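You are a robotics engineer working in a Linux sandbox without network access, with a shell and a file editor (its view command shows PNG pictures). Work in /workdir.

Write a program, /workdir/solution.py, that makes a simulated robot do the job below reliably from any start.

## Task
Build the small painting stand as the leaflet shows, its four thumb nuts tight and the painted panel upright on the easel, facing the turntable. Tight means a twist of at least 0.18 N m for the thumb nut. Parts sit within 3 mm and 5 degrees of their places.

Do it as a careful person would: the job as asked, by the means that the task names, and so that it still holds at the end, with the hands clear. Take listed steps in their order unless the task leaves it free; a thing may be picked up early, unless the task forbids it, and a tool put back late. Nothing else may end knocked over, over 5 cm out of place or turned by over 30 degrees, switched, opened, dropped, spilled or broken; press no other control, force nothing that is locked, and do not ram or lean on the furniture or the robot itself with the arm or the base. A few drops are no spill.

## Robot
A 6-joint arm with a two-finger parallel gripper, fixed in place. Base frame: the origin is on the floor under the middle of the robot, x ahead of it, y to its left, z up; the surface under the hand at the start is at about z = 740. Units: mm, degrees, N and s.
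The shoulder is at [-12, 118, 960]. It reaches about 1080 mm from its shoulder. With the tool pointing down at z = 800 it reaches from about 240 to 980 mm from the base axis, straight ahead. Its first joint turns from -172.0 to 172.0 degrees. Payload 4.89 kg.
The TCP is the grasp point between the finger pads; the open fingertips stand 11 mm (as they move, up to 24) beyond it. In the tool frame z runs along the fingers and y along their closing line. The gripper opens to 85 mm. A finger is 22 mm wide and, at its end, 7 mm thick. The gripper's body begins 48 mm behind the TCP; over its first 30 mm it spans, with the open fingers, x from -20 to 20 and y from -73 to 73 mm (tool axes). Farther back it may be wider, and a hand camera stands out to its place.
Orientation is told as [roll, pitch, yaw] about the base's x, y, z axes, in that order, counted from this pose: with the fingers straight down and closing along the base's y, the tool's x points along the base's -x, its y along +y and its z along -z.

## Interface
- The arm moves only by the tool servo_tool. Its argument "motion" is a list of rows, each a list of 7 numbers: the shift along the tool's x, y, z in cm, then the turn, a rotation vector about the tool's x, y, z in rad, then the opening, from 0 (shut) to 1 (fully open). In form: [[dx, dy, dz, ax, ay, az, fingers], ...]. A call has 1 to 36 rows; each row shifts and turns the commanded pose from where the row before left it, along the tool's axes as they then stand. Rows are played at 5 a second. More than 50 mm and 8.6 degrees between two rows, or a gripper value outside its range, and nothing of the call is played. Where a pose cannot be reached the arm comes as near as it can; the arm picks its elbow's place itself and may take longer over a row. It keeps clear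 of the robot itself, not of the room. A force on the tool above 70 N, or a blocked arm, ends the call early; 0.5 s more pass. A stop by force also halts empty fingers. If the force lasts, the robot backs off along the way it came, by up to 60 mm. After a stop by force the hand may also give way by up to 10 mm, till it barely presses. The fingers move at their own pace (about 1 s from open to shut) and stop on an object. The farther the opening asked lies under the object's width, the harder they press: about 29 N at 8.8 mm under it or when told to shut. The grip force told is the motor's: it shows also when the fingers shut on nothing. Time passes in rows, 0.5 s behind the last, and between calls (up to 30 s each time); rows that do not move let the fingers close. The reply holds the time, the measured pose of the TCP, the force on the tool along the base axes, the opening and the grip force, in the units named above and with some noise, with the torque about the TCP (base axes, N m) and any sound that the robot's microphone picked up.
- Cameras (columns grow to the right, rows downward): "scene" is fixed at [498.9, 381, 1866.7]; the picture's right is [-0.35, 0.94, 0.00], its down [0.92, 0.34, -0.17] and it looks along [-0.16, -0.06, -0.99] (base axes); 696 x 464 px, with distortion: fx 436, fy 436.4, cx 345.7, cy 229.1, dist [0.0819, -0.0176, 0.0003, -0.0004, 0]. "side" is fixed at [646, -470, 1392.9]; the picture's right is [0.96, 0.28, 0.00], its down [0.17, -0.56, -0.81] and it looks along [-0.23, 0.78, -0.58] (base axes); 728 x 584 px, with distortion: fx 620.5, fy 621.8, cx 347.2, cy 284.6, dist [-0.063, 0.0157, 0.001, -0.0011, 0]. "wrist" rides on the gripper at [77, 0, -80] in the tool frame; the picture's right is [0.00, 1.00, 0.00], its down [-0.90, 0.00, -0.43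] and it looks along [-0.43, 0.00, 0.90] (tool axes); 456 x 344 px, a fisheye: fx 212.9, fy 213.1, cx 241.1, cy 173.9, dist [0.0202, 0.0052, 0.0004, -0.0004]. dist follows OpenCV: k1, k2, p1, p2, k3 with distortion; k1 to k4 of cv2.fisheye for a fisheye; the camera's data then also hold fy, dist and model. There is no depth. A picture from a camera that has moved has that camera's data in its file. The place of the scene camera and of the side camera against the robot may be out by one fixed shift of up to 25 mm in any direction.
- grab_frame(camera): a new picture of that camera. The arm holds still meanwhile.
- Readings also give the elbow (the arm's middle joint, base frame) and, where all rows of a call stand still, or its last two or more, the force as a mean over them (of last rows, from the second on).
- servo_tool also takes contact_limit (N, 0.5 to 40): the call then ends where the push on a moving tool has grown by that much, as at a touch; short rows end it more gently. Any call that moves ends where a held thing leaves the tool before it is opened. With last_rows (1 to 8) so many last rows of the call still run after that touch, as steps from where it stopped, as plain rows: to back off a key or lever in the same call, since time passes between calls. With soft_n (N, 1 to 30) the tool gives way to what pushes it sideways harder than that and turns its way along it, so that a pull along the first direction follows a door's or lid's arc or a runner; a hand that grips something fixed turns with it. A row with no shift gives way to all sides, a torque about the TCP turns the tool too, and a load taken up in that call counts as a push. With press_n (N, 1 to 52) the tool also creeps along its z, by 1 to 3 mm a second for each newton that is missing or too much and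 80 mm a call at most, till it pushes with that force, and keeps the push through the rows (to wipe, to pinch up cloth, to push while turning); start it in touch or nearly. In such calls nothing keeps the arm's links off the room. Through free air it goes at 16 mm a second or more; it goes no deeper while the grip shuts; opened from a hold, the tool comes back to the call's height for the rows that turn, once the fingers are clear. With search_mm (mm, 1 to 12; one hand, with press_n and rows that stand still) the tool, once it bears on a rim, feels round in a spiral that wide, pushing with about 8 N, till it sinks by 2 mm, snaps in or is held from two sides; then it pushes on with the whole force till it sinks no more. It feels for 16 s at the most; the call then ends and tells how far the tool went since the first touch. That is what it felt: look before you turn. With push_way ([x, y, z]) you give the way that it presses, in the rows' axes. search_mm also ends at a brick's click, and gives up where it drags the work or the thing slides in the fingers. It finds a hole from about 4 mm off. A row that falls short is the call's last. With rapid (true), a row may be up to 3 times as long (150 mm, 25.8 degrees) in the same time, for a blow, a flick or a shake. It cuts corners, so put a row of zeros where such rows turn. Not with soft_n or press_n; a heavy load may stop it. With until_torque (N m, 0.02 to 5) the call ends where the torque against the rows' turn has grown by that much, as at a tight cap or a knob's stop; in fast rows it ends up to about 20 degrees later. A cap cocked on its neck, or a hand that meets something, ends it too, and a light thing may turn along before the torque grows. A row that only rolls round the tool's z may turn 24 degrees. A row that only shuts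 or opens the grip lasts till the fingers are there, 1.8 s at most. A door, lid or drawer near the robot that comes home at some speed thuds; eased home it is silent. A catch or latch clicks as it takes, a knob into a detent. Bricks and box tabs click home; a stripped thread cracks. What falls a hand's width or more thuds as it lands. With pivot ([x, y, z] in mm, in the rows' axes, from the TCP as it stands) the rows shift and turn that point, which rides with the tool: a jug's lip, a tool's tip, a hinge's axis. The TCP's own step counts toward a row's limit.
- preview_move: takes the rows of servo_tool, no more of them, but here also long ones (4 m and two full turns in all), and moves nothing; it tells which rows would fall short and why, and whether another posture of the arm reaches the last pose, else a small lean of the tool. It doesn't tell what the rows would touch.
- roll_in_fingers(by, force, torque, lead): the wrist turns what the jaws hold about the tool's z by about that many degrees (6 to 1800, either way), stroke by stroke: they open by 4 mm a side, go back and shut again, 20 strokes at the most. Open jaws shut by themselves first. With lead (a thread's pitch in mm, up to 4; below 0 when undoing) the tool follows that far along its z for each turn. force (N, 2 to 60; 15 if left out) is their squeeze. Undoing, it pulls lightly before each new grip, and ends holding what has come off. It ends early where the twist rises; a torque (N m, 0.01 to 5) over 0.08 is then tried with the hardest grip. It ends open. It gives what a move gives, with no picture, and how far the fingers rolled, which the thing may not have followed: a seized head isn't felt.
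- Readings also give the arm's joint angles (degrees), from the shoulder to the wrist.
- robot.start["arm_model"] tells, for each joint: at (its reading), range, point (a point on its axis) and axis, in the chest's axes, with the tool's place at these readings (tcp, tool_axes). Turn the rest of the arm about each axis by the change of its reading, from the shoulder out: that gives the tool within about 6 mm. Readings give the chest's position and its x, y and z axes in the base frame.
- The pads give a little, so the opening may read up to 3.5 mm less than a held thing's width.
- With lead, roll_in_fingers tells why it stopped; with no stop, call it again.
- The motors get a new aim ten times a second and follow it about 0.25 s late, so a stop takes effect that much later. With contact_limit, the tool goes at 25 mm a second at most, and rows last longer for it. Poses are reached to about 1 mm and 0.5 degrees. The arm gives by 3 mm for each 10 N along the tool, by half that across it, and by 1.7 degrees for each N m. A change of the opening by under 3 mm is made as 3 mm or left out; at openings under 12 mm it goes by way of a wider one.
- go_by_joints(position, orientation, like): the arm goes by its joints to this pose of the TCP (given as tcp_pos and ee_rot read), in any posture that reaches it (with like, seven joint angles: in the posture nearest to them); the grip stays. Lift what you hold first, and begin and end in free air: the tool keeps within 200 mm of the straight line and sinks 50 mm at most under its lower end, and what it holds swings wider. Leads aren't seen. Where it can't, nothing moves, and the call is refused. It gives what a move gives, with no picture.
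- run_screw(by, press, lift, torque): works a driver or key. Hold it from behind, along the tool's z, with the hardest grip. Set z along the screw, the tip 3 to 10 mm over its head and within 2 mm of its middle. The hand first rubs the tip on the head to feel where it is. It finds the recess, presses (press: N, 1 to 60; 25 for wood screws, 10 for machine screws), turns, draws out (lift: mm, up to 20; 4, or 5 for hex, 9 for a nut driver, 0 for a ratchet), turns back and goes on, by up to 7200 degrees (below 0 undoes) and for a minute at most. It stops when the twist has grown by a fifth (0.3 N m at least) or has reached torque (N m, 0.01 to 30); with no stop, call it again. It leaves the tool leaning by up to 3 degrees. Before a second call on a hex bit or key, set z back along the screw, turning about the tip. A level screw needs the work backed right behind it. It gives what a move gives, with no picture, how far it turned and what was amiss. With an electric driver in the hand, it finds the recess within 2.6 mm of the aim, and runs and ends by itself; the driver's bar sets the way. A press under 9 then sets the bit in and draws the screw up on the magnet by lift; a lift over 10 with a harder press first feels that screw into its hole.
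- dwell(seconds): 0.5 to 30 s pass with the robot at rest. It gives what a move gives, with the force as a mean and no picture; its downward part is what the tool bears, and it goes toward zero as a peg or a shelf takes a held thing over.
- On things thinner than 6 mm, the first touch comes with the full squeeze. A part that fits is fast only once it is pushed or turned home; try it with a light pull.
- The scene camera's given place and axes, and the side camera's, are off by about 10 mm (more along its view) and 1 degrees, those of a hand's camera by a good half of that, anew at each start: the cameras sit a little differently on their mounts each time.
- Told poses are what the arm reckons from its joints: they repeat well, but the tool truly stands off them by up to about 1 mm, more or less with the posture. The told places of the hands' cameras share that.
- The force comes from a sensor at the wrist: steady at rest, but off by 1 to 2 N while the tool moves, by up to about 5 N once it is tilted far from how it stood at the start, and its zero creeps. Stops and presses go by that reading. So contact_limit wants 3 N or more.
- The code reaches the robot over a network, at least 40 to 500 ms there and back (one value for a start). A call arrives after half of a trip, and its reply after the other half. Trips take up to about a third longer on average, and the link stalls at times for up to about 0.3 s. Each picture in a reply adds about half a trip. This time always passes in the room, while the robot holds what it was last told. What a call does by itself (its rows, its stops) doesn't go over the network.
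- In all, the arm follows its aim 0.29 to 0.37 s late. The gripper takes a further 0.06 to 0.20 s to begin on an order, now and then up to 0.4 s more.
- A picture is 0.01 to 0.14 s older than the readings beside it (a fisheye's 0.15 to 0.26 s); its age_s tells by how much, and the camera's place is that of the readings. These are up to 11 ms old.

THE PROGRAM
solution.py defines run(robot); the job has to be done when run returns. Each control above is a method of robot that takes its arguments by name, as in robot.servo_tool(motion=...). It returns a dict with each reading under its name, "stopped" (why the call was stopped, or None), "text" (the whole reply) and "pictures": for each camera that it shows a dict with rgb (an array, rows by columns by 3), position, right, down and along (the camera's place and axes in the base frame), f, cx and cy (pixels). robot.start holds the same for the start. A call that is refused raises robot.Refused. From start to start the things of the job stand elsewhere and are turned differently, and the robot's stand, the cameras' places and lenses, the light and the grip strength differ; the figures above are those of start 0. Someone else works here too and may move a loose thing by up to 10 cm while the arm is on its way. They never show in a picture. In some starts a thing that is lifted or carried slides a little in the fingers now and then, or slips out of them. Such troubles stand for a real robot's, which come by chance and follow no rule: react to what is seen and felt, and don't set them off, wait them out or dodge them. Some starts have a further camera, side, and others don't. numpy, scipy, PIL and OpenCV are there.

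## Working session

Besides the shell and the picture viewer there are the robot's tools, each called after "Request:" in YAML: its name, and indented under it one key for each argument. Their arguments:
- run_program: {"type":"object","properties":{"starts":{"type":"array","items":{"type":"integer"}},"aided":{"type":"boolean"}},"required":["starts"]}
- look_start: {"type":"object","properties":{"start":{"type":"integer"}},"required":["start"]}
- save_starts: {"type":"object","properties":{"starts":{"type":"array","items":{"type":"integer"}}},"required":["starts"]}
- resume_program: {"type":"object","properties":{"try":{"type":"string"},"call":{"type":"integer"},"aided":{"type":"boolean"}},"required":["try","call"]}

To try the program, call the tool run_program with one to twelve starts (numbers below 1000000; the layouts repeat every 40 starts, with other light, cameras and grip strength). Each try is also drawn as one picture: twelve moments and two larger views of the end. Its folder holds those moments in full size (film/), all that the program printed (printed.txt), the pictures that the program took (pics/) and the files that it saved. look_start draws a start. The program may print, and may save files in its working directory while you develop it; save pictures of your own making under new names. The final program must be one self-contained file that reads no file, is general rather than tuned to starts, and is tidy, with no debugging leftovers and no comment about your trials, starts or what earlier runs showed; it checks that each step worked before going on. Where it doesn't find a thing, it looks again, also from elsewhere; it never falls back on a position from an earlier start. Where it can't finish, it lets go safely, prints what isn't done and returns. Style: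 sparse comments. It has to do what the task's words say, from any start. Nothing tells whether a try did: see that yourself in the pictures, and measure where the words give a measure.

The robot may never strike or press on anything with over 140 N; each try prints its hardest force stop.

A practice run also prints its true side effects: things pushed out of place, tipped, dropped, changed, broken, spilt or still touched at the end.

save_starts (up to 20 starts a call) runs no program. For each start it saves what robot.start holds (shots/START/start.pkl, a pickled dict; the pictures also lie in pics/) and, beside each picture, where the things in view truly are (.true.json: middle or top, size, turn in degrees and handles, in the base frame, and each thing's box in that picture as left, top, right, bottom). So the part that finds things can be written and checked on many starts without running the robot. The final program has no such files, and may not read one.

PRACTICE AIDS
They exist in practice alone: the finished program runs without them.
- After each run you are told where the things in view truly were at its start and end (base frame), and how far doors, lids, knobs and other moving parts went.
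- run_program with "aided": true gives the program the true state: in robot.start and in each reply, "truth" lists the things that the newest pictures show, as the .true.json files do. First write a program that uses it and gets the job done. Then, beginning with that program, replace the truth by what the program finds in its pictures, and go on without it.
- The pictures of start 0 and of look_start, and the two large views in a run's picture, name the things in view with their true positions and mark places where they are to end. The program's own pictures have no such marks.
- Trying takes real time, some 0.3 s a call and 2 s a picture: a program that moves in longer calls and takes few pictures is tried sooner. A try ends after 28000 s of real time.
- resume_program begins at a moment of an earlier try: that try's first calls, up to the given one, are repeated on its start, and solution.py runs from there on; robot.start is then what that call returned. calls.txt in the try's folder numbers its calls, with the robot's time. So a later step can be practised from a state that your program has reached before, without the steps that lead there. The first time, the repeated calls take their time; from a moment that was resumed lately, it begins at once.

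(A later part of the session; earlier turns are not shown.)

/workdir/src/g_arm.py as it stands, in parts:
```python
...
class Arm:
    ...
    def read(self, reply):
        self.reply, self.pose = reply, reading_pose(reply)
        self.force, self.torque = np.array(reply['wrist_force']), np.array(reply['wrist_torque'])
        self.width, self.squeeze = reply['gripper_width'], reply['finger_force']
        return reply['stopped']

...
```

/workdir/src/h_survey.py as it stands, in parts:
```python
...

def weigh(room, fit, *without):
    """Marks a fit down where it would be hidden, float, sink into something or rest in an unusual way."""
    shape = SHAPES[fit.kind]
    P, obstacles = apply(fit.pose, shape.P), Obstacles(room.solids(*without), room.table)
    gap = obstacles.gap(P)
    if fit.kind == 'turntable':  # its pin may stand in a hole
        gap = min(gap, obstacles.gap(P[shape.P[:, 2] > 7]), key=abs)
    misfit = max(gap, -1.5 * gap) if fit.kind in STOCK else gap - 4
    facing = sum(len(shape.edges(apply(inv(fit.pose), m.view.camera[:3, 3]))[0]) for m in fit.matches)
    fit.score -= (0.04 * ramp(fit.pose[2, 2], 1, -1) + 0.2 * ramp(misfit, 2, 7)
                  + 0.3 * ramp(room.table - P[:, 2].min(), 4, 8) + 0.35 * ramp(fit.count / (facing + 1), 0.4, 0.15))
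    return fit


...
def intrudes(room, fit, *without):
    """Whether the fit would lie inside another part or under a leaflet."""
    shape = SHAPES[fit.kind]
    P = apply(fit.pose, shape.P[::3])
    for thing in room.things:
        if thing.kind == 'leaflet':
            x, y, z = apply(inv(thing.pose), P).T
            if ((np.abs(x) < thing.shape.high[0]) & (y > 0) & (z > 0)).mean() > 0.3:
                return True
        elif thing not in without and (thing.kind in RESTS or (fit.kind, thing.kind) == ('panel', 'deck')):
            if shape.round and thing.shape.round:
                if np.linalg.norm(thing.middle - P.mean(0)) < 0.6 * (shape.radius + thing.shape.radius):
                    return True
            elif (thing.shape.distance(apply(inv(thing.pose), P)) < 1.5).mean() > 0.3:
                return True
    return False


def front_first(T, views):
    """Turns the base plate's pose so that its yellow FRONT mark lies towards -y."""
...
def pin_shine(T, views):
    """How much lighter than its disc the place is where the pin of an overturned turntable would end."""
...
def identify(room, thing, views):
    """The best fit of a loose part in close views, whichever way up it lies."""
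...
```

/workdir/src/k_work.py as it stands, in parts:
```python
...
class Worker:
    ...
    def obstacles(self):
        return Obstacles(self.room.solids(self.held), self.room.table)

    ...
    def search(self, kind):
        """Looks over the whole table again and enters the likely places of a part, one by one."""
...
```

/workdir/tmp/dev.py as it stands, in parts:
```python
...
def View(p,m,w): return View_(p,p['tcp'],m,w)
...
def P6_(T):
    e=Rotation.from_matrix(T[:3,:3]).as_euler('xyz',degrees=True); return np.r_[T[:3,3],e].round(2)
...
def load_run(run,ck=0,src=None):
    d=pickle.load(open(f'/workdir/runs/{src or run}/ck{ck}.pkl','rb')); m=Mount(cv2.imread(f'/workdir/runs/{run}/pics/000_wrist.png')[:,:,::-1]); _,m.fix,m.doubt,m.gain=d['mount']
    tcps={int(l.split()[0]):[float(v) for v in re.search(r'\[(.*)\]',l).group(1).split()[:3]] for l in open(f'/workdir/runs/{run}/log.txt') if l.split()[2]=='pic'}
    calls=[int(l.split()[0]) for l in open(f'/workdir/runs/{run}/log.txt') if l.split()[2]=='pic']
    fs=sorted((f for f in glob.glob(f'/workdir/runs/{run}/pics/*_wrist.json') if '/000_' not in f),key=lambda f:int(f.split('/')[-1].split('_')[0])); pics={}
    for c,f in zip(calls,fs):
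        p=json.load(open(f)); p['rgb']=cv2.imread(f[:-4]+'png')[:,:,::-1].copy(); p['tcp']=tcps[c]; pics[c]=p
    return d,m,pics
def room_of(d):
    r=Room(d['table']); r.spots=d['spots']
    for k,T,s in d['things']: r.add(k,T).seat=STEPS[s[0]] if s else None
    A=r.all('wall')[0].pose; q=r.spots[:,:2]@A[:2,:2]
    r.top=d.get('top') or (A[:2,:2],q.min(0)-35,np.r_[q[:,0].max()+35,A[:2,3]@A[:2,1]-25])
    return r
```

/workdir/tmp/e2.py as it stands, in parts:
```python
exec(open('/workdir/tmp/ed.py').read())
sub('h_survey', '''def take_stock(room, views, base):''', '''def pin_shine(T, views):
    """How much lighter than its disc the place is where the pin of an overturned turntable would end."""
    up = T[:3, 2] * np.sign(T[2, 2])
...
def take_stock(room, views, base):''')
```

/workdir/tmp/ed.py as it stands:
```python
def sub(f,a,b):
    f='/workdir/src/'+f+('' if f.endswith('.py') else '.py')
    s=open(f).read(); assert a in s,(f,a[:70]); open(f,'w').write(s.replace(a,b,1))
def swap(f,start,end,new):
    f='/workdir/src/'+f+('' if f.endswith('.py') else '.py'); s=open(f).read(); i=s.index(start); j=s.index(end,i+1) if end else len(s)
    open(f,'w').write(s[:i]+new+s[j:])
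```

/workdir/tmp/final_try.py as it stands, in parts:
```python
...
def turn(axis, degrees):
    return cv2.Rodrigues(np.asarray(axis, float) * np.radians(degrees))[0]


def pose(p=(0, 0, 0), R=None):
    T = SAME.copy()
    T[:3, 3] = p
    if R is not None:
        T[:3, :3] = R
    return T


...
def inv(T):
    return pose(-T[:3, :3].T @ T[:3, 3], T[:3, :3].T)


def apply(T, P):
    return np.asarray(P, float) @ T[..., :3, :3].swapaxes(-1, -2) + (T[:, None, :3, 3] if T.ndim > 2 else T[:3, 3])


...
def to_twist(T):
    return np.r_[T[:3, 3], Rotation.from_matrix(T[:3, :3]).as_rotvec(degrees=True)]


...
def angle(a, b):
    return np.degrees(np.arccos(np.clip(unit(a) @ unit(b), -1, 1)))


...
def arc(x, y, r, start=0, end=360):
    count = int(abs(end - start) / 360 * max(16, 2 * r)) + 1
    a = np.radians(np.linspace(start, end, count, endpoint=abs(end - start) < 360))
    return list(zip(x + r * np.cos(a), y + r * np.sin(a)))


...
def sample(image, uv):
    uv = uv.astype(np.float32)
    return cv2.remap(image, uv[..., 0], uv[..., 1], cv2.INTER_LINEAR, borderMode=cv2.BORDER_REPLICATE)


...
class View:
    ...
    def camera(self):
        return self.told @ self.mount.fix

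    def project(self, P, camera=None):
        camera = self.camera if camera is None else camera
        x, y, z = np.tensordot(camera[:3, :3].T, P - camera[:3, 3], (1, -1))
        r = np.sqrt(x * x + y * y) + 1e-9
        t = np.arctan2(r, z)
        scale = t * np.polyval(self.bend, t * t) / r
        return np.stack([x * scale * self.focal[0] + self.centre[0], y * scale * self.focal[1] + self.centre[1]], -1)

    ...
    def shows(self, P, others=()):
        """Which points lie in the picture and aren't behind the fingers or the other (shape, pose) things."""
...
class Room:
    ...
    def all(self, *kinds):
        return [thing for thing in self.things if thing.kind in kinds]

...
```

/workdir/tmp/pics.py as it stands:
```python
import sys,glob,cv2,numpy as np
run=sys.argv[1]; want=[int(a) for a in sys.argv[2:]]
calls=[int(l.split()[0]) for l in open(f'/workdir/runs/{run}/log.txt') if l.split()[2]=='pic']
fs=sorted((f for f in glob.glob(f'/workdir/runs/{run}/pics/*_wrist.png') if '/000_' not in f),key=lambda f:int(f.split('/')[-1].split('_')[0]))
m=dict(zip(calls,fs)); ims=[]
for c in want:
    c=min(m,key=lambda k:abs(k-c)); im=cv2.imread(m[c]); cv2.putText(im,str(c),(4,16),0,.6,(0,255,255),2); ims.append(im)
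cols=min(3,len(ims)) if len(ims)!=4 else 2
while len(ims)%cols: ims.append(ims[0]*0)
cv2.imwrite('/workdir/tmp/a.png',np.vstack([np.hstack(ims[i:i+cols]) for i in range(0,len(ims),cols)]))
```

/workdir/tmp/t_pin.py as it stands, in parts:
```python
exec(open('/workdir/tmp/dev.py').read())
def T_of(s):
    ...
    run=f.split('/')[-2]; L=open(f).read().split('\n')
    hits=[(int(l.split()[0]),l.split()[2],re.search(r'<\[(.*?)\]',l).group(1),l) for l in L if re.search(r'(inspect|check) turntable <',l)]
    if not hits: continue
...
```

```bash
cd /workdir && cat > tmp/e3.py <<'EOF'
exec(open('/workdir/tmp/ed.py').read())
swap('h_survey', 'def pin_shine(T, views):', 'def take_stock(room, views, base):', '')
sub('h_survey', 'def weigh(room, fit, *without):', '''def wrong_side_up(T, views):
    """Whether the turntable lies otherwise than T has it; overturned, it shows a bright pin on its dark disc."""
    overturned = T[2, 2] < 0
    face = T @ (pose((0, 0, 8), turn(X, 180)) if overturned else pose((0, 0, 20)))
    P = apply(face, [(x, y, 8) for x in (-2, 0, 2) for y in (-2, 0, 2)] + [(x, y, 0) for x, y in arc(0, 0, 19)])
    shines = []
    for view in views:
        seen = view.shows(P)
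        if seen[:9].all() and seen.mean() > 0.5 and angle(view.camera[:3, 3] - face[:3, 3], face[:3, 2]) < 50:
            light = np.log(sample(view.light, view.project(P[None, seen]))[0].sum(-1) + 0.01)
            shines.append(np.median(light[:9]) - np.median(light[9:]))
    return bool(shines) and (np.mean(shines) > 0.75) != overturned


def weigh(room, fit, *without):''')
sub('h_survey', """    if fit.kind == 'turntable':  # its pin may stand in a hole
        gap = min(gap, obstacles.gap(P[shape.P[:, 2] > 7]), key=abs)
""", """    if fit.kind == 'turntable':
        gap = min(gap, obstacles.gap(P[shape.P[:, 2] > 7]), key=abs)  # its pin may stand in a hole
        fit.score -= 0.3 * wrong_side_up(fit.pose, [m.view for m in fit.matches])
""")
sub('m_job', """            return False
        error = to_twist(inv(T) @ fit.pose)""", """            return False
        if step.kind == 'turntable' and wrong_side_up(T, views):
            return False
        error = to_twist(inv(T) @ fit.pose)""")
EOF
python3 tmp/e3.py
cat > tmp/t_pin2.py <<'EOF'
exec(open('/workdir/tmp/dev.py').read())
def note(*a): pass
def T_of(s):
    v=[float(x) for x in s.split()]; return pose(v[:3],Rotation.from_euler('xyz',v[3:],degrees=True).as_matrix())
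for a in sys.argv[1:]:
    run,c=a.split(':'); c=int(c); L=open(f'/workdir/runs/{run}/log.txt').read().split('\n')
    l=next(l for l in L if re.search(r'inspect turntable <',l) and int(l.split()[0])==c)
    T=T_of(re.search(r'<\[(.*?)\]',l).group(1))
    ck=max([int(l.split()[3]) for l in L if ' STEP ' in l and int(l.split()[0])<=c])
    d,m,pics=load_run(run,ck); room=room_of(d); th=room.all('turntable')[0]; th.pose=T
    calls=sorted(pics); i=calls.index(c); vs=[View(pics[x],m,85) for x in calls[i-1:i+1]]
    f=identify(room,th,vs); print(a,P6_(T),'->',P6_(f.pose),round(f.score,2),round(f.edge,2))
EOF
python3 tmp/t_pin2.py 032_start148:630 032_start148:653 032_start148:657 032_start148:661 027_start105:808 027_start105:812 027_start106:803 027_start106:838 027_start104:1015 027_start111:1229 028_start57:621 028_start57:623 028_start57:645 030_start115:182 030_start115:217 030_start116:179 032_start143:702 027_start96:783 032_start152:691 032_start150:635
```

```text
032_start148:630 [156.3 426.5 739.5   0.    0.    0.2] -> [156.3  426.48 739.47  -0.     0.    -0.03] 0.73 0.9
032_start148:653 [563.9 268.4 748.7   0.    0.    2.5] -> [563.88 268.26 777.49 180.     0.     0.53] 0.64 0.91
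032_start148:657 [563.6 267.9 749.6   0.    0.    2.6] -> [ 563.62  267.87  777.58 -180.      0.      0.1 ] 0.66 0.96
032_start148:661 [563.8 267.8 749.3   0.    0.    3.3] -> [ 563.69  267.92  777.58 -180.      0.      0.71] 0.48 0.78
027_start105:808 [360.4 473.2 730.6   0.    0.    0.6] -> [360.61 471.32 760.63 180.    -0.    -0.14] 0.66 0.96
027_start105:812 [360.6 471.6 731.8   0.    0.   -0.3] -> [ 360.35  471.39  760.54 -180.      0.      0.44] 0.58 0.9
027_start106:803 [410.8 432.9 731.6   0.    0.    0.3] -> [ 410.96  432.87  760.55 -180.     -0.     -0.21] 0.56 0.88
027_start106:838 [410.9 432.9 731.4   0.    0.   -0.9] -> [410.73 432.66 760.53 180.    -0.     0.03] 0.5 0.85
027_start104:1015 [331.2 476.2 731.1   0.    0.    0.2] -> [331.23 476.37 759.49 180.    -0.    -0.08] 0.59 0.89
027_start111:1229 [306.5 407.9 732.    0.    0.    0. ] -> [309.87 395.93 745.01  -8.38   7.25  -0.1 ] 0.4 0.45
028_start57:621 [522.3 396.8 771.8 180.    0.    1.2] -> [521.99 397.   743.32   0.     0.    -0.19] 0.88 0.99
028_start57:623 [522.1 396.9 771.8 180.    0.    1.2] -> [521.9  397.28 743.59  -0.    -0.     0.9 ] 0.68 0.9
028_start57:645 [ 494.  -455.2  759.8  180.     0.     0.2] -> [ 493.94 -455.01  759.81  180.      0.      0.04] 0.61 0.93
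030_start115:182 [296.7 316.2 760.6 180.    0.    0.2] -> [ 296.72  316.38  760.63 -180.      0.      0.69] 0.69 0.95
030_start115:217 [300.5 446.7 740.7   0.    0.   -0.1] -> [300.69 446.76 740.7   -0.     0.    -0.03] 0.82 0.93
030_start116:179 [360.1 395.3 790.3   0.    0.  138.4] -> [359.9  395.49 790.37  -0.     0.   138.35] -0.09 0.1
032_start143:702 [433.9 876.3 740.4   0.    0.    0. ] -> [433.9  876.3  740.4   -0.     0.    -0.06] 0.73 0.86
027_start96:783 [129.7 501.  740.1   0.    0.    0.5] -> [129.71 500.94 740.05  -0.     0.    -0.03] 0.8 0.88
032_start152:691 [231.  721.3 742.9   0.    0.   -3. ] -> [230.99 721.29 742.89   0.    -0.    -3.04] 0.91 0.91
032_start150:635 [ 74.7 584.9 742.7   0.    0.    0. ] -> [ 74.74 584.87 742.66   0.     0.     0.02] 0.87 0.98
```

```bash
cd /workdir && awk '$1>=95 && $1<=262' runs/032_start143/log.txt | grep -v ' pic ' | cut -c1-210
```

```text
 97   237 hold <[588.9 538.2 832. -0.1 -0.3 47.5] d[ 0.1 0.2 -0. -0.1 0.1 0.1] e0.79 c0.66 s0.73 n233> <[589. 538.3 832.2 0. -0.2 47.5] d[ 0.1 0.1 -0.2 -0.2 -0.1 0.1] e0.79 c0.66 s0.73 n233> [-0.1 -0.1 0.2 0.1 
 97   237 stand base <[588.6 538.6 751.2 -0. 0. 47.6] d[ 0.1 0.1 -0.1 -0. -0. -0. ] e0.48 c-0.06 s0.21 n21>
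 98   240 entry False 31.23 [ 0.3 -0.4 31.2 -0. -0.3 -0.1] [ 0.1 0. -3.5]
 99   246 down True -0.17 [ 0.3 -0.3 -0.2 -0. 0. -0.1] [-0.2 0.3 -2.6] [ 0. -0.1 -0. ]
102   249 check deck <[589.3 538.4 785.1 0.1 0.1 47.5] d[ 0.8 -0.1 -0.2 0. 0.1 -0.2] e0.94 c0.81 s0.88 n348> [ 0.3 -0.3 -0.2 -0. 0. -0.1]
102   249 STEP 3 ring cpu 79.50
108   262 inspect ring <[750.1 169.8 760. 0. 0. -43.1] d[-0. 0. 0. 0. -0. 0.] e0.96 c0.82 s0.89 n708>
111   269 pick <[750.4 169.8 760. 0. -0. -43.1] d[ 0.2 -0. -0. 0. -0. -0.1] e0.97 c0.84 s0.90 n254> 9.64 [ -0.5 78. 18.2 180. 0. -90. ] [ 803. 227.1 778.2 180. 0. -133.1] False [635.7 590.2 791.3 0. 0. 47.7]
116   278 grip 31.20 36.70 [0.1 0.2 0. ] [-0.1 0.3 -0.1 -0. 0. -0.2]
120   287 hold <[635.3 589.6 829.4 0. 0. 47.1] d[-0. -0. -0. 0.1 0. 0.3] e0.74 c0.45 s0.60 n186> <[635.4 589.6 829.4 0.3 -0. 47.2] d[ 0.1 0. -0.4 0.1 -0.3 0.2] e0.75 c0.46 s0.61 n186> [-0.3 -0.1 -0. 0.3 -0.1 -0
120   287 stand deck <[588.9 538.4 785.2 -0. 0. 47.5] d[-0.4 0. -0.1 -0. 0. 0. ] e0.91 c0.82 s0.87 n260>
121   290 entry False 23.96 [-0.6 0.1 24.2 -0.2 -0. -0.3] [-0.9 -1.4 1.1]
122   294 down True 2.66 [-0.2 -0.2 3.1 -0.3 -0.1 -0.1] [0.5 0.2 1. ] [-0. 0.1 0. ]
123   296 push {}  1.56 [ 0.2 -0.2 2.4 -0.6 -0.3 -0.2] [-2.4 -1.5 11.8]
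126   300 stand deck <[588.9 538.8 785.3 -0. 0. 47.5] d[-0.2 0.4 -0. -0. -0. 0. ] e0.92 c0.84 s0.88 n329>
126   300 check ring <[636.6 589.6 794.7 -0.4 0. 48.5] d[ 0.9 -0.6 3.4 -0.3 -0.3 0.8] e0.38 c0.44 s0.41 n231> [ 0.2 -0.4 2.4 -0.6 -0.3 -0.2]
130   306 check ring <[635.5 590.1 799.2 -2.1 -1.6 47.8] d[ 0.2 -0.2 8.8 -0.2 -2.6 0. ] e0.54 c0.42 s0.48 n571> [ 0.2 -0.4 2.4 -0.6 -0.3 -0.2]
132   310 check ring <[635.1 590. 800.9 -5.1 -3.1 47.5] d[ 0.1 -0.5 11.3 -1.1 -5.8 -0.3] e0.83 c0.46 s0.65 n933> [ 0.2 -0.4 2.4 -0.6 -0.3 -0.2]
132   310 TROUBLE Trouble('it does not sit in its place')
138   321 inspect ring <[635.2 589.8 800.8 -5.3 -3.5 47.4] d[-0. 0. 0. 0. -0.1 -0. ] e0.88 c0.49 s0.68 n695>
141   336 pick <[635.1 590.3 801.1 -5.2 -3.5 47.5] d[-0.1 0.4 0.2 0. 0. 0. ] e0.94 c0.45 s0.69 n328> 3.86 [ 42.7 3.8 4.9 -180. 0. -175.7] [ 660.8 623.9 807.9 -174.5 3.1 -128.3] False [635.4 590.4 791.3 0. 0. 47
146   346 grip 49.80 36.00 [-0.1 0.5 0. ] [ 0. 0. 0.2 -0.1 -0. 0. ]
150   350 hold <[635.5 590.1 829.6 -0.3 0.7 47.7] d[ 0.2 -0.1 -0. 0.1 0.6 0. ] e0.71 c0.39 s0.55 n269> <[635.4 590.1 829.7 -0.4 1.1 47.7] d[ 0.3 -0.1 0.1 0.1 1. 0.1] e0.71 c0.39 s0.55 n269> [-0.1 -0. 0.6 -0.2 1
150   350 stand deck <[589.1 538.8 785.1 0. 0. 47.6] d[ 0. 0.2 -0.2 0. 0. 0.1] e0.95 c0.90 s0.93 n163>
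151   353 entry False 22.91 [ 0.2 -0.5 22.9 -0.2 0. 0.1] [ 0.2 0.3 -0.9]
152   355 down True 17.31 [ 0.2 -0.4 17.3 -0.2 0. 0.1] [ 0.5 0.2 -0.5] [-0. 0.1 0. ]
153   357 push {}  5.81 [-0.3 0.2 5.8 -0.3 -0.1 -0. ] [-0.6 -1.1 0.4]
156   360 stand deck <[589. 538.7 785. 0. -0. 47.6] d[-0. 0. -0.3 0. 0. 0. ] e0.96 c0.90 s0.93 n189>
156   360 check ring <[634.7 589.8 792. 0.1 -3.4 47.7] d[-0.5 -0.7 2.6 2.6 -2.2 0. ] e0.85 c0.43 s0.64 n321> [-0.3 0.2 5.8 -0.3 -0.1 -0. ]
160   368 check ring <[634.7 589.9 791.9 -0.1 -3.5 47.7] d[-0.6 -0.6 2.5 2.5 -2.4 -0. ] e0.85 c0.54 s0.70 n648> [-0.3 0.2 5.8 -0.3 -0.1 -0. ]
162   372 check ring <[634.7 589.9 791.8 -0.1 -3.5 47.7] d[-0.5 -0.6 2.4 2.5 -2.5 -0.1] e0.82 c0.56 s0.69 n978> [-0.3 0.2 5.8 -0.3 -0.1 -0. ]
162   372 TROUBLE Trouble('it does not sit in its place')
168   384 inspect ring <[634.8 589.5 792.7 -0. -0. 47.5] d[-0. -0.3 -1. 0. -0. -0.1] e0.77 c0.50 s0.64 n651>
169   384 stand deck <[589.1 538.5 784.8 -0. 0. 47.6] d[ 0.1 -0.2 -0.4 -0. -0. 0.1] e0.96 c0.84 s0.90 n369>
169   384 check ring <[634.7 589.6 792.2 -0.1 -2.9 47.7] d[-0.5 -0.8 2.5 2.1 -2. -0.1] e0.93 c0.44 s0.68 n330> [-1.1 -0.2 1.4 -0. -0. -0.2]
169   384 STEP 4 nut cpu 103.99
173   403 inspect nut <[148.9 634. 752.2 0. -0. 0.9] d[-0. -0.1 -0.1 0. -0. -0. ] e1.00 c0.34 s0.67 n204>
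176   411 pick <[149. 634.3 752. -0. 0. 165.9] d[ 0.1 0.3 -0.1 0. -0. -0. ] e0.99 c0.45 s0.72 n107> 0.40 [ 0. 0. 28.3 180. 0. 90. ] [ 148.9 634. 780.5 -180. 0. -104.1] False [568.7 650.9 797.3 0. -0. 137.8]
181   420 grip 25.10 37.30 [0.2 0.3 0. ] [ 0. -0. 0. -0. -0.2 -0.1]
184   426 TROUBLE Slipped('it slipped out of the fingers')
192   441 inspect nut <[446. 802.3 740.4 0. -0. -0.1] d[-0.4 -0.5 -0.2 0. -0. -0. ] e0.81 c0.39 s0.60 n237>
196   451 inspect nut <[445.8 802.2 740.3 -0. -0. -0. ] d[-0.1 -0. -0.2 -0. -0. -0. ] e1.00 c0.50 s0.75 n204>
200   459 inspect nut <[446. 802.2 740.2 0. -0. 0. ] d[ 0.1 -0.2 -0.3 0. -0. -0. ] e1.00 c0.43 s0.71 n205>
203   468 pick <[446.1 802.2 740.1 -0. 0. 150. ] d[ 0. 0. -0.1 -0. -0. -0. ] e0.98 c0.51 s0.75 n107> 0.53 [ 0. 0. 28.3 180. 0. 90. ] [ 446. 802.2 768.5 180. 0. -120. ] False [568.7 650.9 797.3 0. -0. 137.8]
208   478 grip 25.10 37.70 [0. 0.3 0.1] [ 0.4 0.7 -0.3 -0. 0.2 0.2]
212   483 hold <[568.1 651.2 823.6 -0. -0.1 137.7] d[ 0. -0. 0. -0. -0. 0.] e0.97 c0.54 s0.75 n60> <[568.7 651.9 822.4 -0.1 -0.1 137.7] d[-0.9 -0. -2.9 -0. -0.1 -0. ] e1.00 c0.52 s0.76 n60> [-0. -0.9 -1.1 -0.1 
212   483 stand deck <[589.1 538.8 785. -0. -0. 47.5] d[ 0.1 0.2 -0.3 -0. -0. -0.1] e0.97 c0.93 s0.95 n279>
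213   486 entry False 11.60 [ 0.3 0.7 11.6 -0. -0.2 -0. ] [-0.2 0.2 0.1]
214   489 down True 0.50 [ 0.1 0.3 0.5 -0. -0.1 -0. ] [0.6 0.6 0.8] [-0. 0. -0.]
217   492 stand deck <[589.1 538.6 784.8 -0. -0. 47.8] d[-0. -0.1 -0.4 -0. -0. 0.2] e0.97 c0.87 s0.92 n324>
217   492 check nut <[569.1 651.4 796.9 -0.3 -0.3 47.8] d[ 0.4 0.4 -0.4 0. -0.4 0. ] e0.97 c0.64 s0.81 n102> [-0.1 -0. 0.5 -0. -0.1 89.9]
217   492 STEP 5 nut cpu 118.12
223   505 inspect nut <[337.5 403.7 740.3 0. -0. 0.3] d[-0.2 -0. -0.2 0. -0. -0. ] e1.00 c0.50 s0.75 n207>
226   513 pick <[337.6 403.3 740.2 -0. -0. 135.3] d[ 0. -0.4 -0.2 0. -0. -0. ] e0.99 c0.47 s0.73 n107> 0.50 [ 0. 0. 28.3 180. 0. 90. ] [ 337.5 403.7 768.6 180. 0. -134.7] False [702. 530.2 797.3 0. -0. 122.8]
231   522 grip 25.10 36.20 [0.1 0. 0.1] [ 0.3 -0.1 -0.1 0.1 0.1 0. ]
235   529 hold <[702.2 529.7 823.3 -0.2 -0.1 123.1] d[-0.3 -0.1 0. 0. -0. 0. ] e0.91 c0.45 s0.68 n60> <[702.6 530. 822.7 -0.3 -0.1 123.1] d[-0.7 -0.1 0.6 0. -0.1 0. ] e0.95 c0.44 s0.69 n60> [-0.1 -0.7 -0.6 -0.1
235   529 stand deck <[588.7 538.3 785.1 0. -0. 47.7] d[-0.4 -0.4 -0.1 0. 0. 0.1] e0.95 c0.69 s0.82 n232>
236   531 entry False 11.06 [-0. -0. 11.1 -0.2 -0.1 0.2] [0.1 0. 0.5]
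237   534 down True 0.76 [-0.1 0.1 0.8 -0.1 -0.1 0.2] [0.1 0.2 0.4] [-0. -0. 0.]
240   537 stand deck <[588.9 538.5 785. 0. -0. 47.7] d[-0. -0. -0.3 0. 0. -0. ] e0.93 c0.69 s0.81 n287>
240   537 check nut <[702.4 530.2 797.1 0.2 -0.8 47.8] d[ 0.6 0.1 -0.2 0.7 -0.4 -0. ] e0.95 c0.73 s0.84 n102> [-0.1 -0. 0.8 -0.1 -0.1 75.3]
240   537 STEP 6 nut cpu 121.09
246   551 inspect nut <[175.5 487.8 740.4 0. -0. -0.1] d[-0.1 0. -0.1 0. -0. -0. ] e1.00 c0.45 s0.72 n207>
249   562 pick <[175.8 487.8 740.1 -0. 0. 164.9] d[ 0.2 -0.1 -0.3 0. -0. -0. ] e0.97 c0.39 s0.68 n107> 0.46 [ 0. 0. 28.3 180. 0. 90. ] [ 175.5 487.8 768.7 -180. 0. -105.1] False [474.4 547. 791.3 0. -0. 137.8]
254   571 grip 0.00 30.50 [-0.2 0. 0.2] [-0.1 -0. 0.1 0.1 0.1 -0. ]
256   575 TROUBLE Trouble('the grip missed it')
```

```bash
cd /workdir && awk '$1>=490 && $1<=660' runs/032_start159/log.txt | grep -v ' pic ' | cut -c1-210
```

```text
491  1082 slide 0
491  1082 stand deck <[502.8 566.7 785.6 -0. -0. 127.9] d[-0.7 -1.3 0.1 0. -0. -0.1] e0.93 c0.87 s0.90 n256>
495  1092 stand deck <[503.5 567.2 785.1 -0. 0. 127.8] d[ 0. -0.8 -0.5 -0. -0. -0.2] e0.97 c0.84 s0.90 n579>
497  1100 slide 3.50
497  1100 stand deck <[502.3 567.1 786.2 -0. -0. 127.9] d[-1.2 -0.1 0.7 0. -0. 0.1] e0.94 c0.87 s0.91 n266>
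498  1102 entry False 16.07 [ 0.3 0.4 16.1 -0. 0.2 -0.2] [ 0.6 0.6 -1.6]
499  1104 down True 10.37 [ 0.5 0.3 10.4 0.1 0.2 -0.2] [-0.7 0.2 -0.7] [-0.1 -0.1 0. ]
500  1106 push {}  10.27 [ 0.5 0.2 10.2 0.3 0.2 -0.2] [-1.5 -0.2 8.1]
501  1123 push {'search_mm': 4} the tool went since the first touch: [-0.5, -0.1, -1.2] 9.37 [ 0.7 0.5 9.3 0.2 0.1 -1.8] [-0.5 -0.5 5.4]
502  1140 push {'search_mm': 4} the tool went since the first touch: [-0.3, 0.1, -0.5] 8.87 [ 0.8 0.7 8.8 0.2 0.2 -1.9] [ 0.1 -0.2 5.9]
505  1143 stand deck <[503. 567.2 785.7 -0. -0. 127.8] d[ 0.7 0.2 0.2 0. -0. -0.2] e0.96 c0.87 s0.91 n283>
505  1143 check cheek <[422.4 564.8 785.6 -0. 0.2 127.4] d[-2. -2.1 0. -0.1 -0.2 -0.5] e0.59 c0.03 s0.31 n181> [ 0.8 1.1 8.8 0.2 0.2 -1.9]
509  1151 check cheek <[424. 565.7 786.2 0.7 0.4 127. ] d[-0. -0.6 0.6 -0.7 0.3 -0.8] e0.39 c0.04 s0.21 n361> [ 0.8 1.1 8.8 0.2 0.2 -1.9]
511  1160 check cheek <[423.6 565.9 785.4 0.4 0.2 127.4] d[-0.5 -0.8 -0.2 -0.4 0.2 -0.5] e0.36 c0.04 s0.20 n526> [ 0.8 1.1 8.8 0.2 0.2 -1.9]
511  1160 TROUBLE Trouble('it does not sit in its place')
517  1177 inspect cheek <[571.2 215.3 758.5 -0.1 -0.1 -43.1] d[-1.3 2. -0.1 -1.8 -1.6 -0.1] e0.79 c0.61 s0.81 n353>
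517  1177 drag [ 571.1 215.5 866.6 -180. 0. -133.1] [-47.8 -51.1 0. ]
520  1216 touch [ 571.5 214.8 901.9 -179.7 -0.1 -133. ] [ 0. 0.5 -0.5]
522  1221 dragged [ 524. 163.6 908.2 -179.7 0. -133. ] [-0.7 0.4 3.3] 
529  1232 holes [np.float32(0.33), np.float32(0.3), np.float32(0.31), np.float32(0.27), np.float32(0.28), np.float32(0.27), np.float32(0.33), np.float32(0.31), np.float32(0.32), np.float32(0.29), np.float32(0.3
529  1232 inspect cheek <[571.7 214.9 758.5 -0.1 -0.1 -43.1] d[-1.2 -2.8 -2.9 -3. 3.7 2.6] e0.89 c0.76 s0.83 n310>
533  1253 inspect cheek <[571.4 214.8 758.3 -0. -0.2 -43. ] d[-0.4 -0.1 -0.2 -0. -0.1 0.1] e0.85 c0.66 s0.88 n332>
533  1253 drag [ 571.3 214.9 866.4 -180. 0. -133. ] [-47.7 -51.2 0. ]
536  1293 touch [ 571.4 214.3 901.8 -180. 0. -133. ] [-0.1 0.2 -1.1]
538  1298 dragged [ 523.3 163.6 908. -179.9 0.1 -133. ] [ 0.2 -1.1 4.1] 
545  1311 holes [np.float32(0.33), np.float32(0.3), np.float32(0.3), np.float32(0.27), np.float32(0.27), np.float32(0.26), np.float32(0.33), np.float32(0.31), np.float32(0.31), np.float32(0.28), np.float32(0.3)
545  1311 inspect cheek <[571.5 214.2 757.6 -0. -0.1 -43.1] d[ 3.2 2.6 2.8 5.1 -3.5 4.4] e0.85 c0.77 s0.81 n269>
549  1334 inspect cheek <[570.9 213.6 758. 0. -0.3 -42.7] d[ 0. -0. 0. -0. -0. 0.] e0.88 c0.70 s0.91 n313>
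549  1334 drag [ 570.6 213.7 866.1 180. 0. -132.7] [-47.5 -51.4 0. ]
552  1374 touch [ 570.7 213.8 901.8 -180. -0.1 -132.8] [ 0.6 0.4 -1.1]
554  1379 dragged [ 523. 161.9 907.7 -180. 0. -132.7] [-0.4 0. 3.4] 
561  1390 holes [np.float32(0.31), np.float32(0.26), np.float32(0.29), np.float32(0.26), np.float32(0.27), np.float32(0.26), np.float32(0.32), np.float32(0.3), np.float32(0.34), np.float32(0.27), np.float32(0.3
561  1390 inspect cheek <[571.8 215.2 757.9 -0.1 -0.1 -43. ] d[ 1.4 -1.1 2.9 -7.6 8.3 -13.8] e0.86 c0.76 s0.81 n267>
565  1409 inspect cheek <[571.4 214.8 758.2 -0. -0.1 -42.9] d[ 0. 0. -0. 0. -0. 0.] e0.86 c0.79 s0.91 n316>
565  1409 drag [ 571.3 214.9 866.3 180. 0. -132.9] [-47.7 -51.3 0. ]
568  1445 touch [ 572.2 214.5 901.9 -180. 0. -133.1] [-0.2 0.9 -1.1]
570  1450 dragged [ 524. 163.1 908.2 -179.9 0.1 -133.1] [-0.4 -0.3 3.6] 
577  1460 holes [np.float32(0.33), np.float32(0.29), np.float32(0.31), np.float32(0.28), np.float32(0.28), np.float32(0.26), np.float32(0.31), np.float32(0.3), np.float32(0.31), np.float32(0.29), np.float32(0.2
577  1460 inspect cheek <[571.5 214.6 758.3 -0.2 -0.1 -43.3] d[ 1.8 1.3 -9.2 -7.9 6.7 3. ] e0.86 c0.77 s0.82 n296>
581  1484 inspect cheek <[571.4 214.6 758. -0. -0.1 -43. ] d[ 3.9 -3.9 0. 4.2 4.3 0.3] e0.84 c0.80 s0.89 n316>
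581  1484 drag [ 571.3 214.7 866.1 -180. 0. -133. ] [-47.7 -51.2 0. ]
584  1519 touch [ 571.9 214.6 902. -179.9 0. -133. ] [-0.2 1. -0.6]
586  1524 dragged [ 523.4 162.7 908.2 -179.9 0.1 -133. ] [-1.8 0.7 3.8] 
593  1535 holes [np.float32(0.34), np.float32(0.29), np.float32(0.31), np.float32(0.28), np.float32(0.29), np.float32(0.27), np.float32(0.32), np.float32(0.31), np.float32(0.31), np.float32(0.3), np.float32(0.3
593  1535 inspect cheek <[572.5 215.2 757.7 0.1 -0.2 -43.2] d[ 1. -0.1 -5. -5.6 6. 3.2] e0.87 c0.76 s0.81 n267>
597  1560 inspect cheek <[571.9 214.6 758. -0. -0. -43.1] d[ 0. 0. 0. 0. 0. -0.] e0.84 c0.79 s0.88 n316>
597  1560 TROUBLE Trouble('no grip suits it')
603  1573 holes [np.float32(0.46), np.float32(0.45), np.float32(0.44), np.float32(0.42), np.float32(0.48), np.float32(0.46), np.float32(0.52), np.float32(0.47), np.float32(0.51), np.float32(0.45), np.float32(0.
603  1573 inspect cheek <[425.3 569. 793.7 1.5 -0.2 127.8] d[-0. -0. 0. -0. 0. 0.1] e0.32 c0.12 s0.27 n393>
607  1608 inspect cheek <[571.7 214.8 758.1 0.1 -0.2 -42.7] d[ 0. -0. 0. -0. -0. 0.1] e0.78 c0.67 s0.81 n316>
610  1614 pick <[571.7 215.7 758.1 0.1 -0.1 -43.2] d[ 0.1 0.9 0.1 0.1 0.1 -0.5] e0.83 c0.72 s0.78 n146> 0.43 [ 0. 9. 118.2 180. 0. 90. ] [577.4 221.6 876.3 179.8 -0.1 47.3] False [424.3 567. 785.5 0. -0. 127.9]
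615  1622 grip 5.90 27.10 [ 0. 0. -1.2] [ 0.4 0.1 0. 0.3 -0.1 -0. ]
619  1632 slide 0
619  1632 stand deck <[502.4 567.1 785.8 -0. -0. 127.9] d[-0.3 -0.1 0.3 0. -0. 0.1] e0.93 c0.86 s0.89 n265>
620  1634 entry False 16.48 [-2.5 -0.4 16.5 0.1 0.6 -0.2] [ 2.3 -2.1 -1. ]
621  1636 down True 10.88 [-3.4 -0.7 10.9 0.1 0.8 -0.2] [ 1.7 -1.4 -1.7] [-0.3 -0.3 0. ]
622  1638 push {}  10.78 [-2.8 -0.8 10.8 -0. 0.8 -0.2] [ 0.7 -3.5 8.3]
623  1655 push {'search_mm': 3} the tool went since the first touch: [-1.4, 2.5, -0.7] 10.28 [-0.6 -0.5 10.3 0.3 1.3 -0.5] [ 0.8 -5.4 5.5]
624  1672 push {'search_mm': 3} the tool went since the first touch: [-2.2, 0.3, -0.9] 9.18 [ 1.2 -0. 9.2 -0.2 1.1 -0.6] [ 4.1 -2.6 6.2]
630  1686 stand deck <[503.4 567.5 785.1 -0. 0. 127.7] d[ 0.9 0.4 -0.5 -0. -0. -2.3] e0.90 c0.81 s0.85 n548>
632  1693 slide 0
632  1693 stand deck <[502.6 567.2 785.9 -0. -0. 127.9] d[-0.9 -0.3 0.3 0. -0. 0.1] e0.91 c0.82 s0.86 n264>
633  1696 entry False 16.48 [ 0.5 -0. 16.5 0.2 -0.1 -0.1] [ 0.4 0.4 -2.9]
634  1700 down True -2.42 [ 0.1 0.1 -2.5 0.3 -0.1 -0.1] [ 0.7 0.9 -1.1] [-0.1 0.1 0. ]
637  1702 stand deck <[502.7 567.4 785.7 -0. 0. 128. ] d[ 0.2 0.2 0.1 0. -0. 0.1] e0.92 c0.81 s0.87 n286>
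637  1702 check cheek <[422.8 566.2 785.6 0.7 0.1 128.2] d[-0.9 -0.5 0.1 -0.5 0.5 0.3] e0.75 c0.04 s0.39 n186> [ 0.1 0.2 -2.5 0.3 -0.1 -0.1]
637  1702 STEP 10 cheek cpu 1589.02
655  1728 holes [np.float32(0.52), np.float32(0.44), np.float32(0.51), np.float32(0.45), np.float32(0.5), np.float32(0.45), np.float32(0.49), np.float32(0.48), np.float32(0.49), np.float32(0.47), np.float32(0.5
655  1728 candidate cheek <[543.8 681.5 778.6 6.1 86.1 -44.1] d[ 1.1 2.7 -6.2 -2.8 -2.8 2.7] e0.59 c0.05 s0.79 n197>
660  1760 holes [np.float32(0.55), np.float32(0.5), np.float32(0.46), np.float32(0.44), np.float32(0.56), np.float32(0.48), np.float32(0.54), np.float32(0.49), np.float32(0.56), np.float32(0.46), np.float32(0.5
660  1760 inspect cheek <[550.9 681.3 778. -3.1 90. -55.9] d[-0.2 -0.3 0.2 -0. -0. 0.2] e0.38 c-0.04 s0.15 n222>
```

```bash
cd /workdir && awk '$1>=470 && $1<=491' runs/032_start159/log.txt | cut -c1-230; awk '$1>=660 && $1<=735' runs/032_start159/log.txt | grep -v ' pic \|holes' | cut -c1-210; python3 tmp/pics.py 032_start159 491 497 505 509 511 603
```

```text
471  1035 turn 1.50 [0.8 1.9 0.1] [-1.4 0.9 -1.6] 25.20
473  1037 turned 0.26 1.50 True -0.10
473  1037 STEP 9 cheek cpu 114.82
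477  1043 pic [ 563.9 242.3 930.4 -179.9 2.5 -0. ]
479  1047 pic [ 542.4 192.2 921.6 -179.9 16.4 -89.9]
479  1047 inspect cheek <[541.8 242.5 758.3 -0. 0.1 -43.1] d[-4. 4.1 -0.1 -4.1 -4.3 -0.6] e0.86 c0.69 s0.90 n366>
482  1064 pic [548.1 249.2 936.2 180. 0.1 46.9]
482  1064 pick <[542. 242.7 758.3 -0. 0. -42.7] d[ 0.2 0.2 0. -0. -0. 0.4] e0.92 c0.72 s0.82 n168> 0.44 [ 0. 9. 118.2 180. 0. 90. ] [ 548.1 249.1 876.5 -179.9 0. 46.9] False [425.1 567.7 785.5 0. -0. 128. ]
487  1072 grip 5.90 26.20 [ 0.4 1.1 -0.4] [ 0. 0. 0.1 -0.1 -0.1 0.1]
491  1082 pic [ 417.2 562.1 934.2 -179.9 0.2 -142.3]
491  1082 slide 0
491  1082 stand deck <[502.8 566.7 785.6 -0. -0. 127.9] d[-0.7 -1.3 0.1 0. -0. -0.1] e0.93 c0.87 s0.90 n256>
660  1760 inspect cheek <[550.9 681.3 778. -3.1 90. -55.9] d[-0.2 -0.3 0.2 -0. -0. 0.2] e0.38 c-0.04 s0.15 n222>
676  1794 candidate cheek <[420.5 614. 750.6 115.7 84.3 -74.6] d[ 5.2 1.9 4.8 -5.5 -1.5 0.3] e0.45 c0.41 s0.41 n483>
680  1816 inspect cheek <[390.2 585.3 810. 162.8 54.7 -49.6] d[ 6.1 -6.3 -14.3 -23.5 -18. -1.2] e0.94 c0.60 s1.14 n366>
684  1837 inspect cheek <[390.1 585.7 810.2 161.2 53.7 -51.7] d[-0. -0. -0. -0. 0. -0.] e0.92 c0.55 s0.70 n415>
687  1858 pick <[390. 585.9 809.8 161.1 53.7 -51.6] d[-0.3 0.2 -0.4 0. 0. 0.2] e0.87 c0.60 s0.73 n202> 12.39 [ -22.3 5.7 73.5 -167.8 59.4 -169.5] [325.2 620.9 788. 149.7 -60.2 -4.3] False [570.9 215. 758.7 -0. 
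692  1867 grip 31.80 27.60 [ 0.9 1.6 -3.1] [-0.8 0.7 -0.9 -0.2 0.1 -0. ]
698  1881 entry False 17.72 [-1.1 -1.9 17.7 -0.1 -0. 0.1] [ 0.7 2.5 -3.9]
699  1883 down True 11.12 [-1.3 -1.6 11.2 -0.3 -0.2 0. ] [ 0.4 1.9 -1.9] [-0.3 -0.2 -0.2]
700  1885 push {}  10.92 [-1.1 -1.4 11.2 -0.2 -0.6 -0.1] [0.1 0.8 8.1]
701  1889 push {'search_mm': 3} the tool went since the first touch: [0.8, 1.0, -10.8] stopped in row 10: it sank and bears again, or is held from two sides; the commanded pose is now the measured one -0.08 [-3
709  1904 inspect cheek <[570.8 216. 758. -0. 0.2 -43.3] d[ 0. -0. -0. -0. 0. 0.] e0.84 c0.67 s0.87 n314>
712  1910 pick <[570.9 216. 757.9 -0. 0.2 -43. ] d[ 0.1 -0. -0. -0. 0. 0.4] e0.82 c0.76 s0.79 n147> 0.41 [ 0. 9. 118.2 180. 0. 90. ] [ 577.3 222.4 876.2 -179.8 0. 46.7] False [483.2 491.4 785.5 0. -0. 127.9]
717  1918 grip 5.90 26.80 [ 0.5 0.8 -2.3] [ 0.2 -0.1 0.3 -0.1 -0.1 0.1]
721  1927 slide 0
721  1927 stand deck <[502.6 566.9 785.9 -0. -0. 127.5] d[-0. -0.4 0.4 0. -0. -0.4] e0.89 c0.75 s0.82 n206>
722  1930 entry False 15.79 [-0. -1.2 15.8 -0. 0.1 -0.2] [ 0.5 1. -1.8]
723  1933 down True -0.81 [-0.1 -0.8 -0.8 -0.1 0.1 -0.2] [ 0.3 1.3 -1.2] [-0.2 0. 0. ]
726  1936 stand deck <[503. 567.2 785.8 -0. 0. 127.5] d[ 0.4 0.1 0.2 -0. -0. -0.2] e0.92 c0.68 s0.80 n221>
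726  1936 check cheek <[483. 491.2 785.7 -0.3 0. 127.6] d[-0.2 -0.3 0.2 0.2 -0.3 -0.1] e0.62 c0.06 s0.34 n188> [-0.1 -0.7 -0.8 -0.1 0.1 -0.1]
726  1936 STEP 11 bar cpu 1678.86
732  1947 inspect bar <[ 387.2 355.7 740.4 0. 0. -142.4] d[-0.1 0.1 -0.2 -0. -0. -0. ] e1.00 c0.74 s0.87 n270>
735  1966 pick <[387.1 355.8 740.4 0. 0. 37.7] d[-0.1 0.2 -0. 0. 0. 0.1] e0.99 c0.83 s0.91 n129> 0.21 [ 0. 0. 32.2 180. 0. 180. ] [ 387.2 355.7 772.6 -180. 0. -142.4] False [430.8 511.7 813.5 0. -0. 127.6]
```

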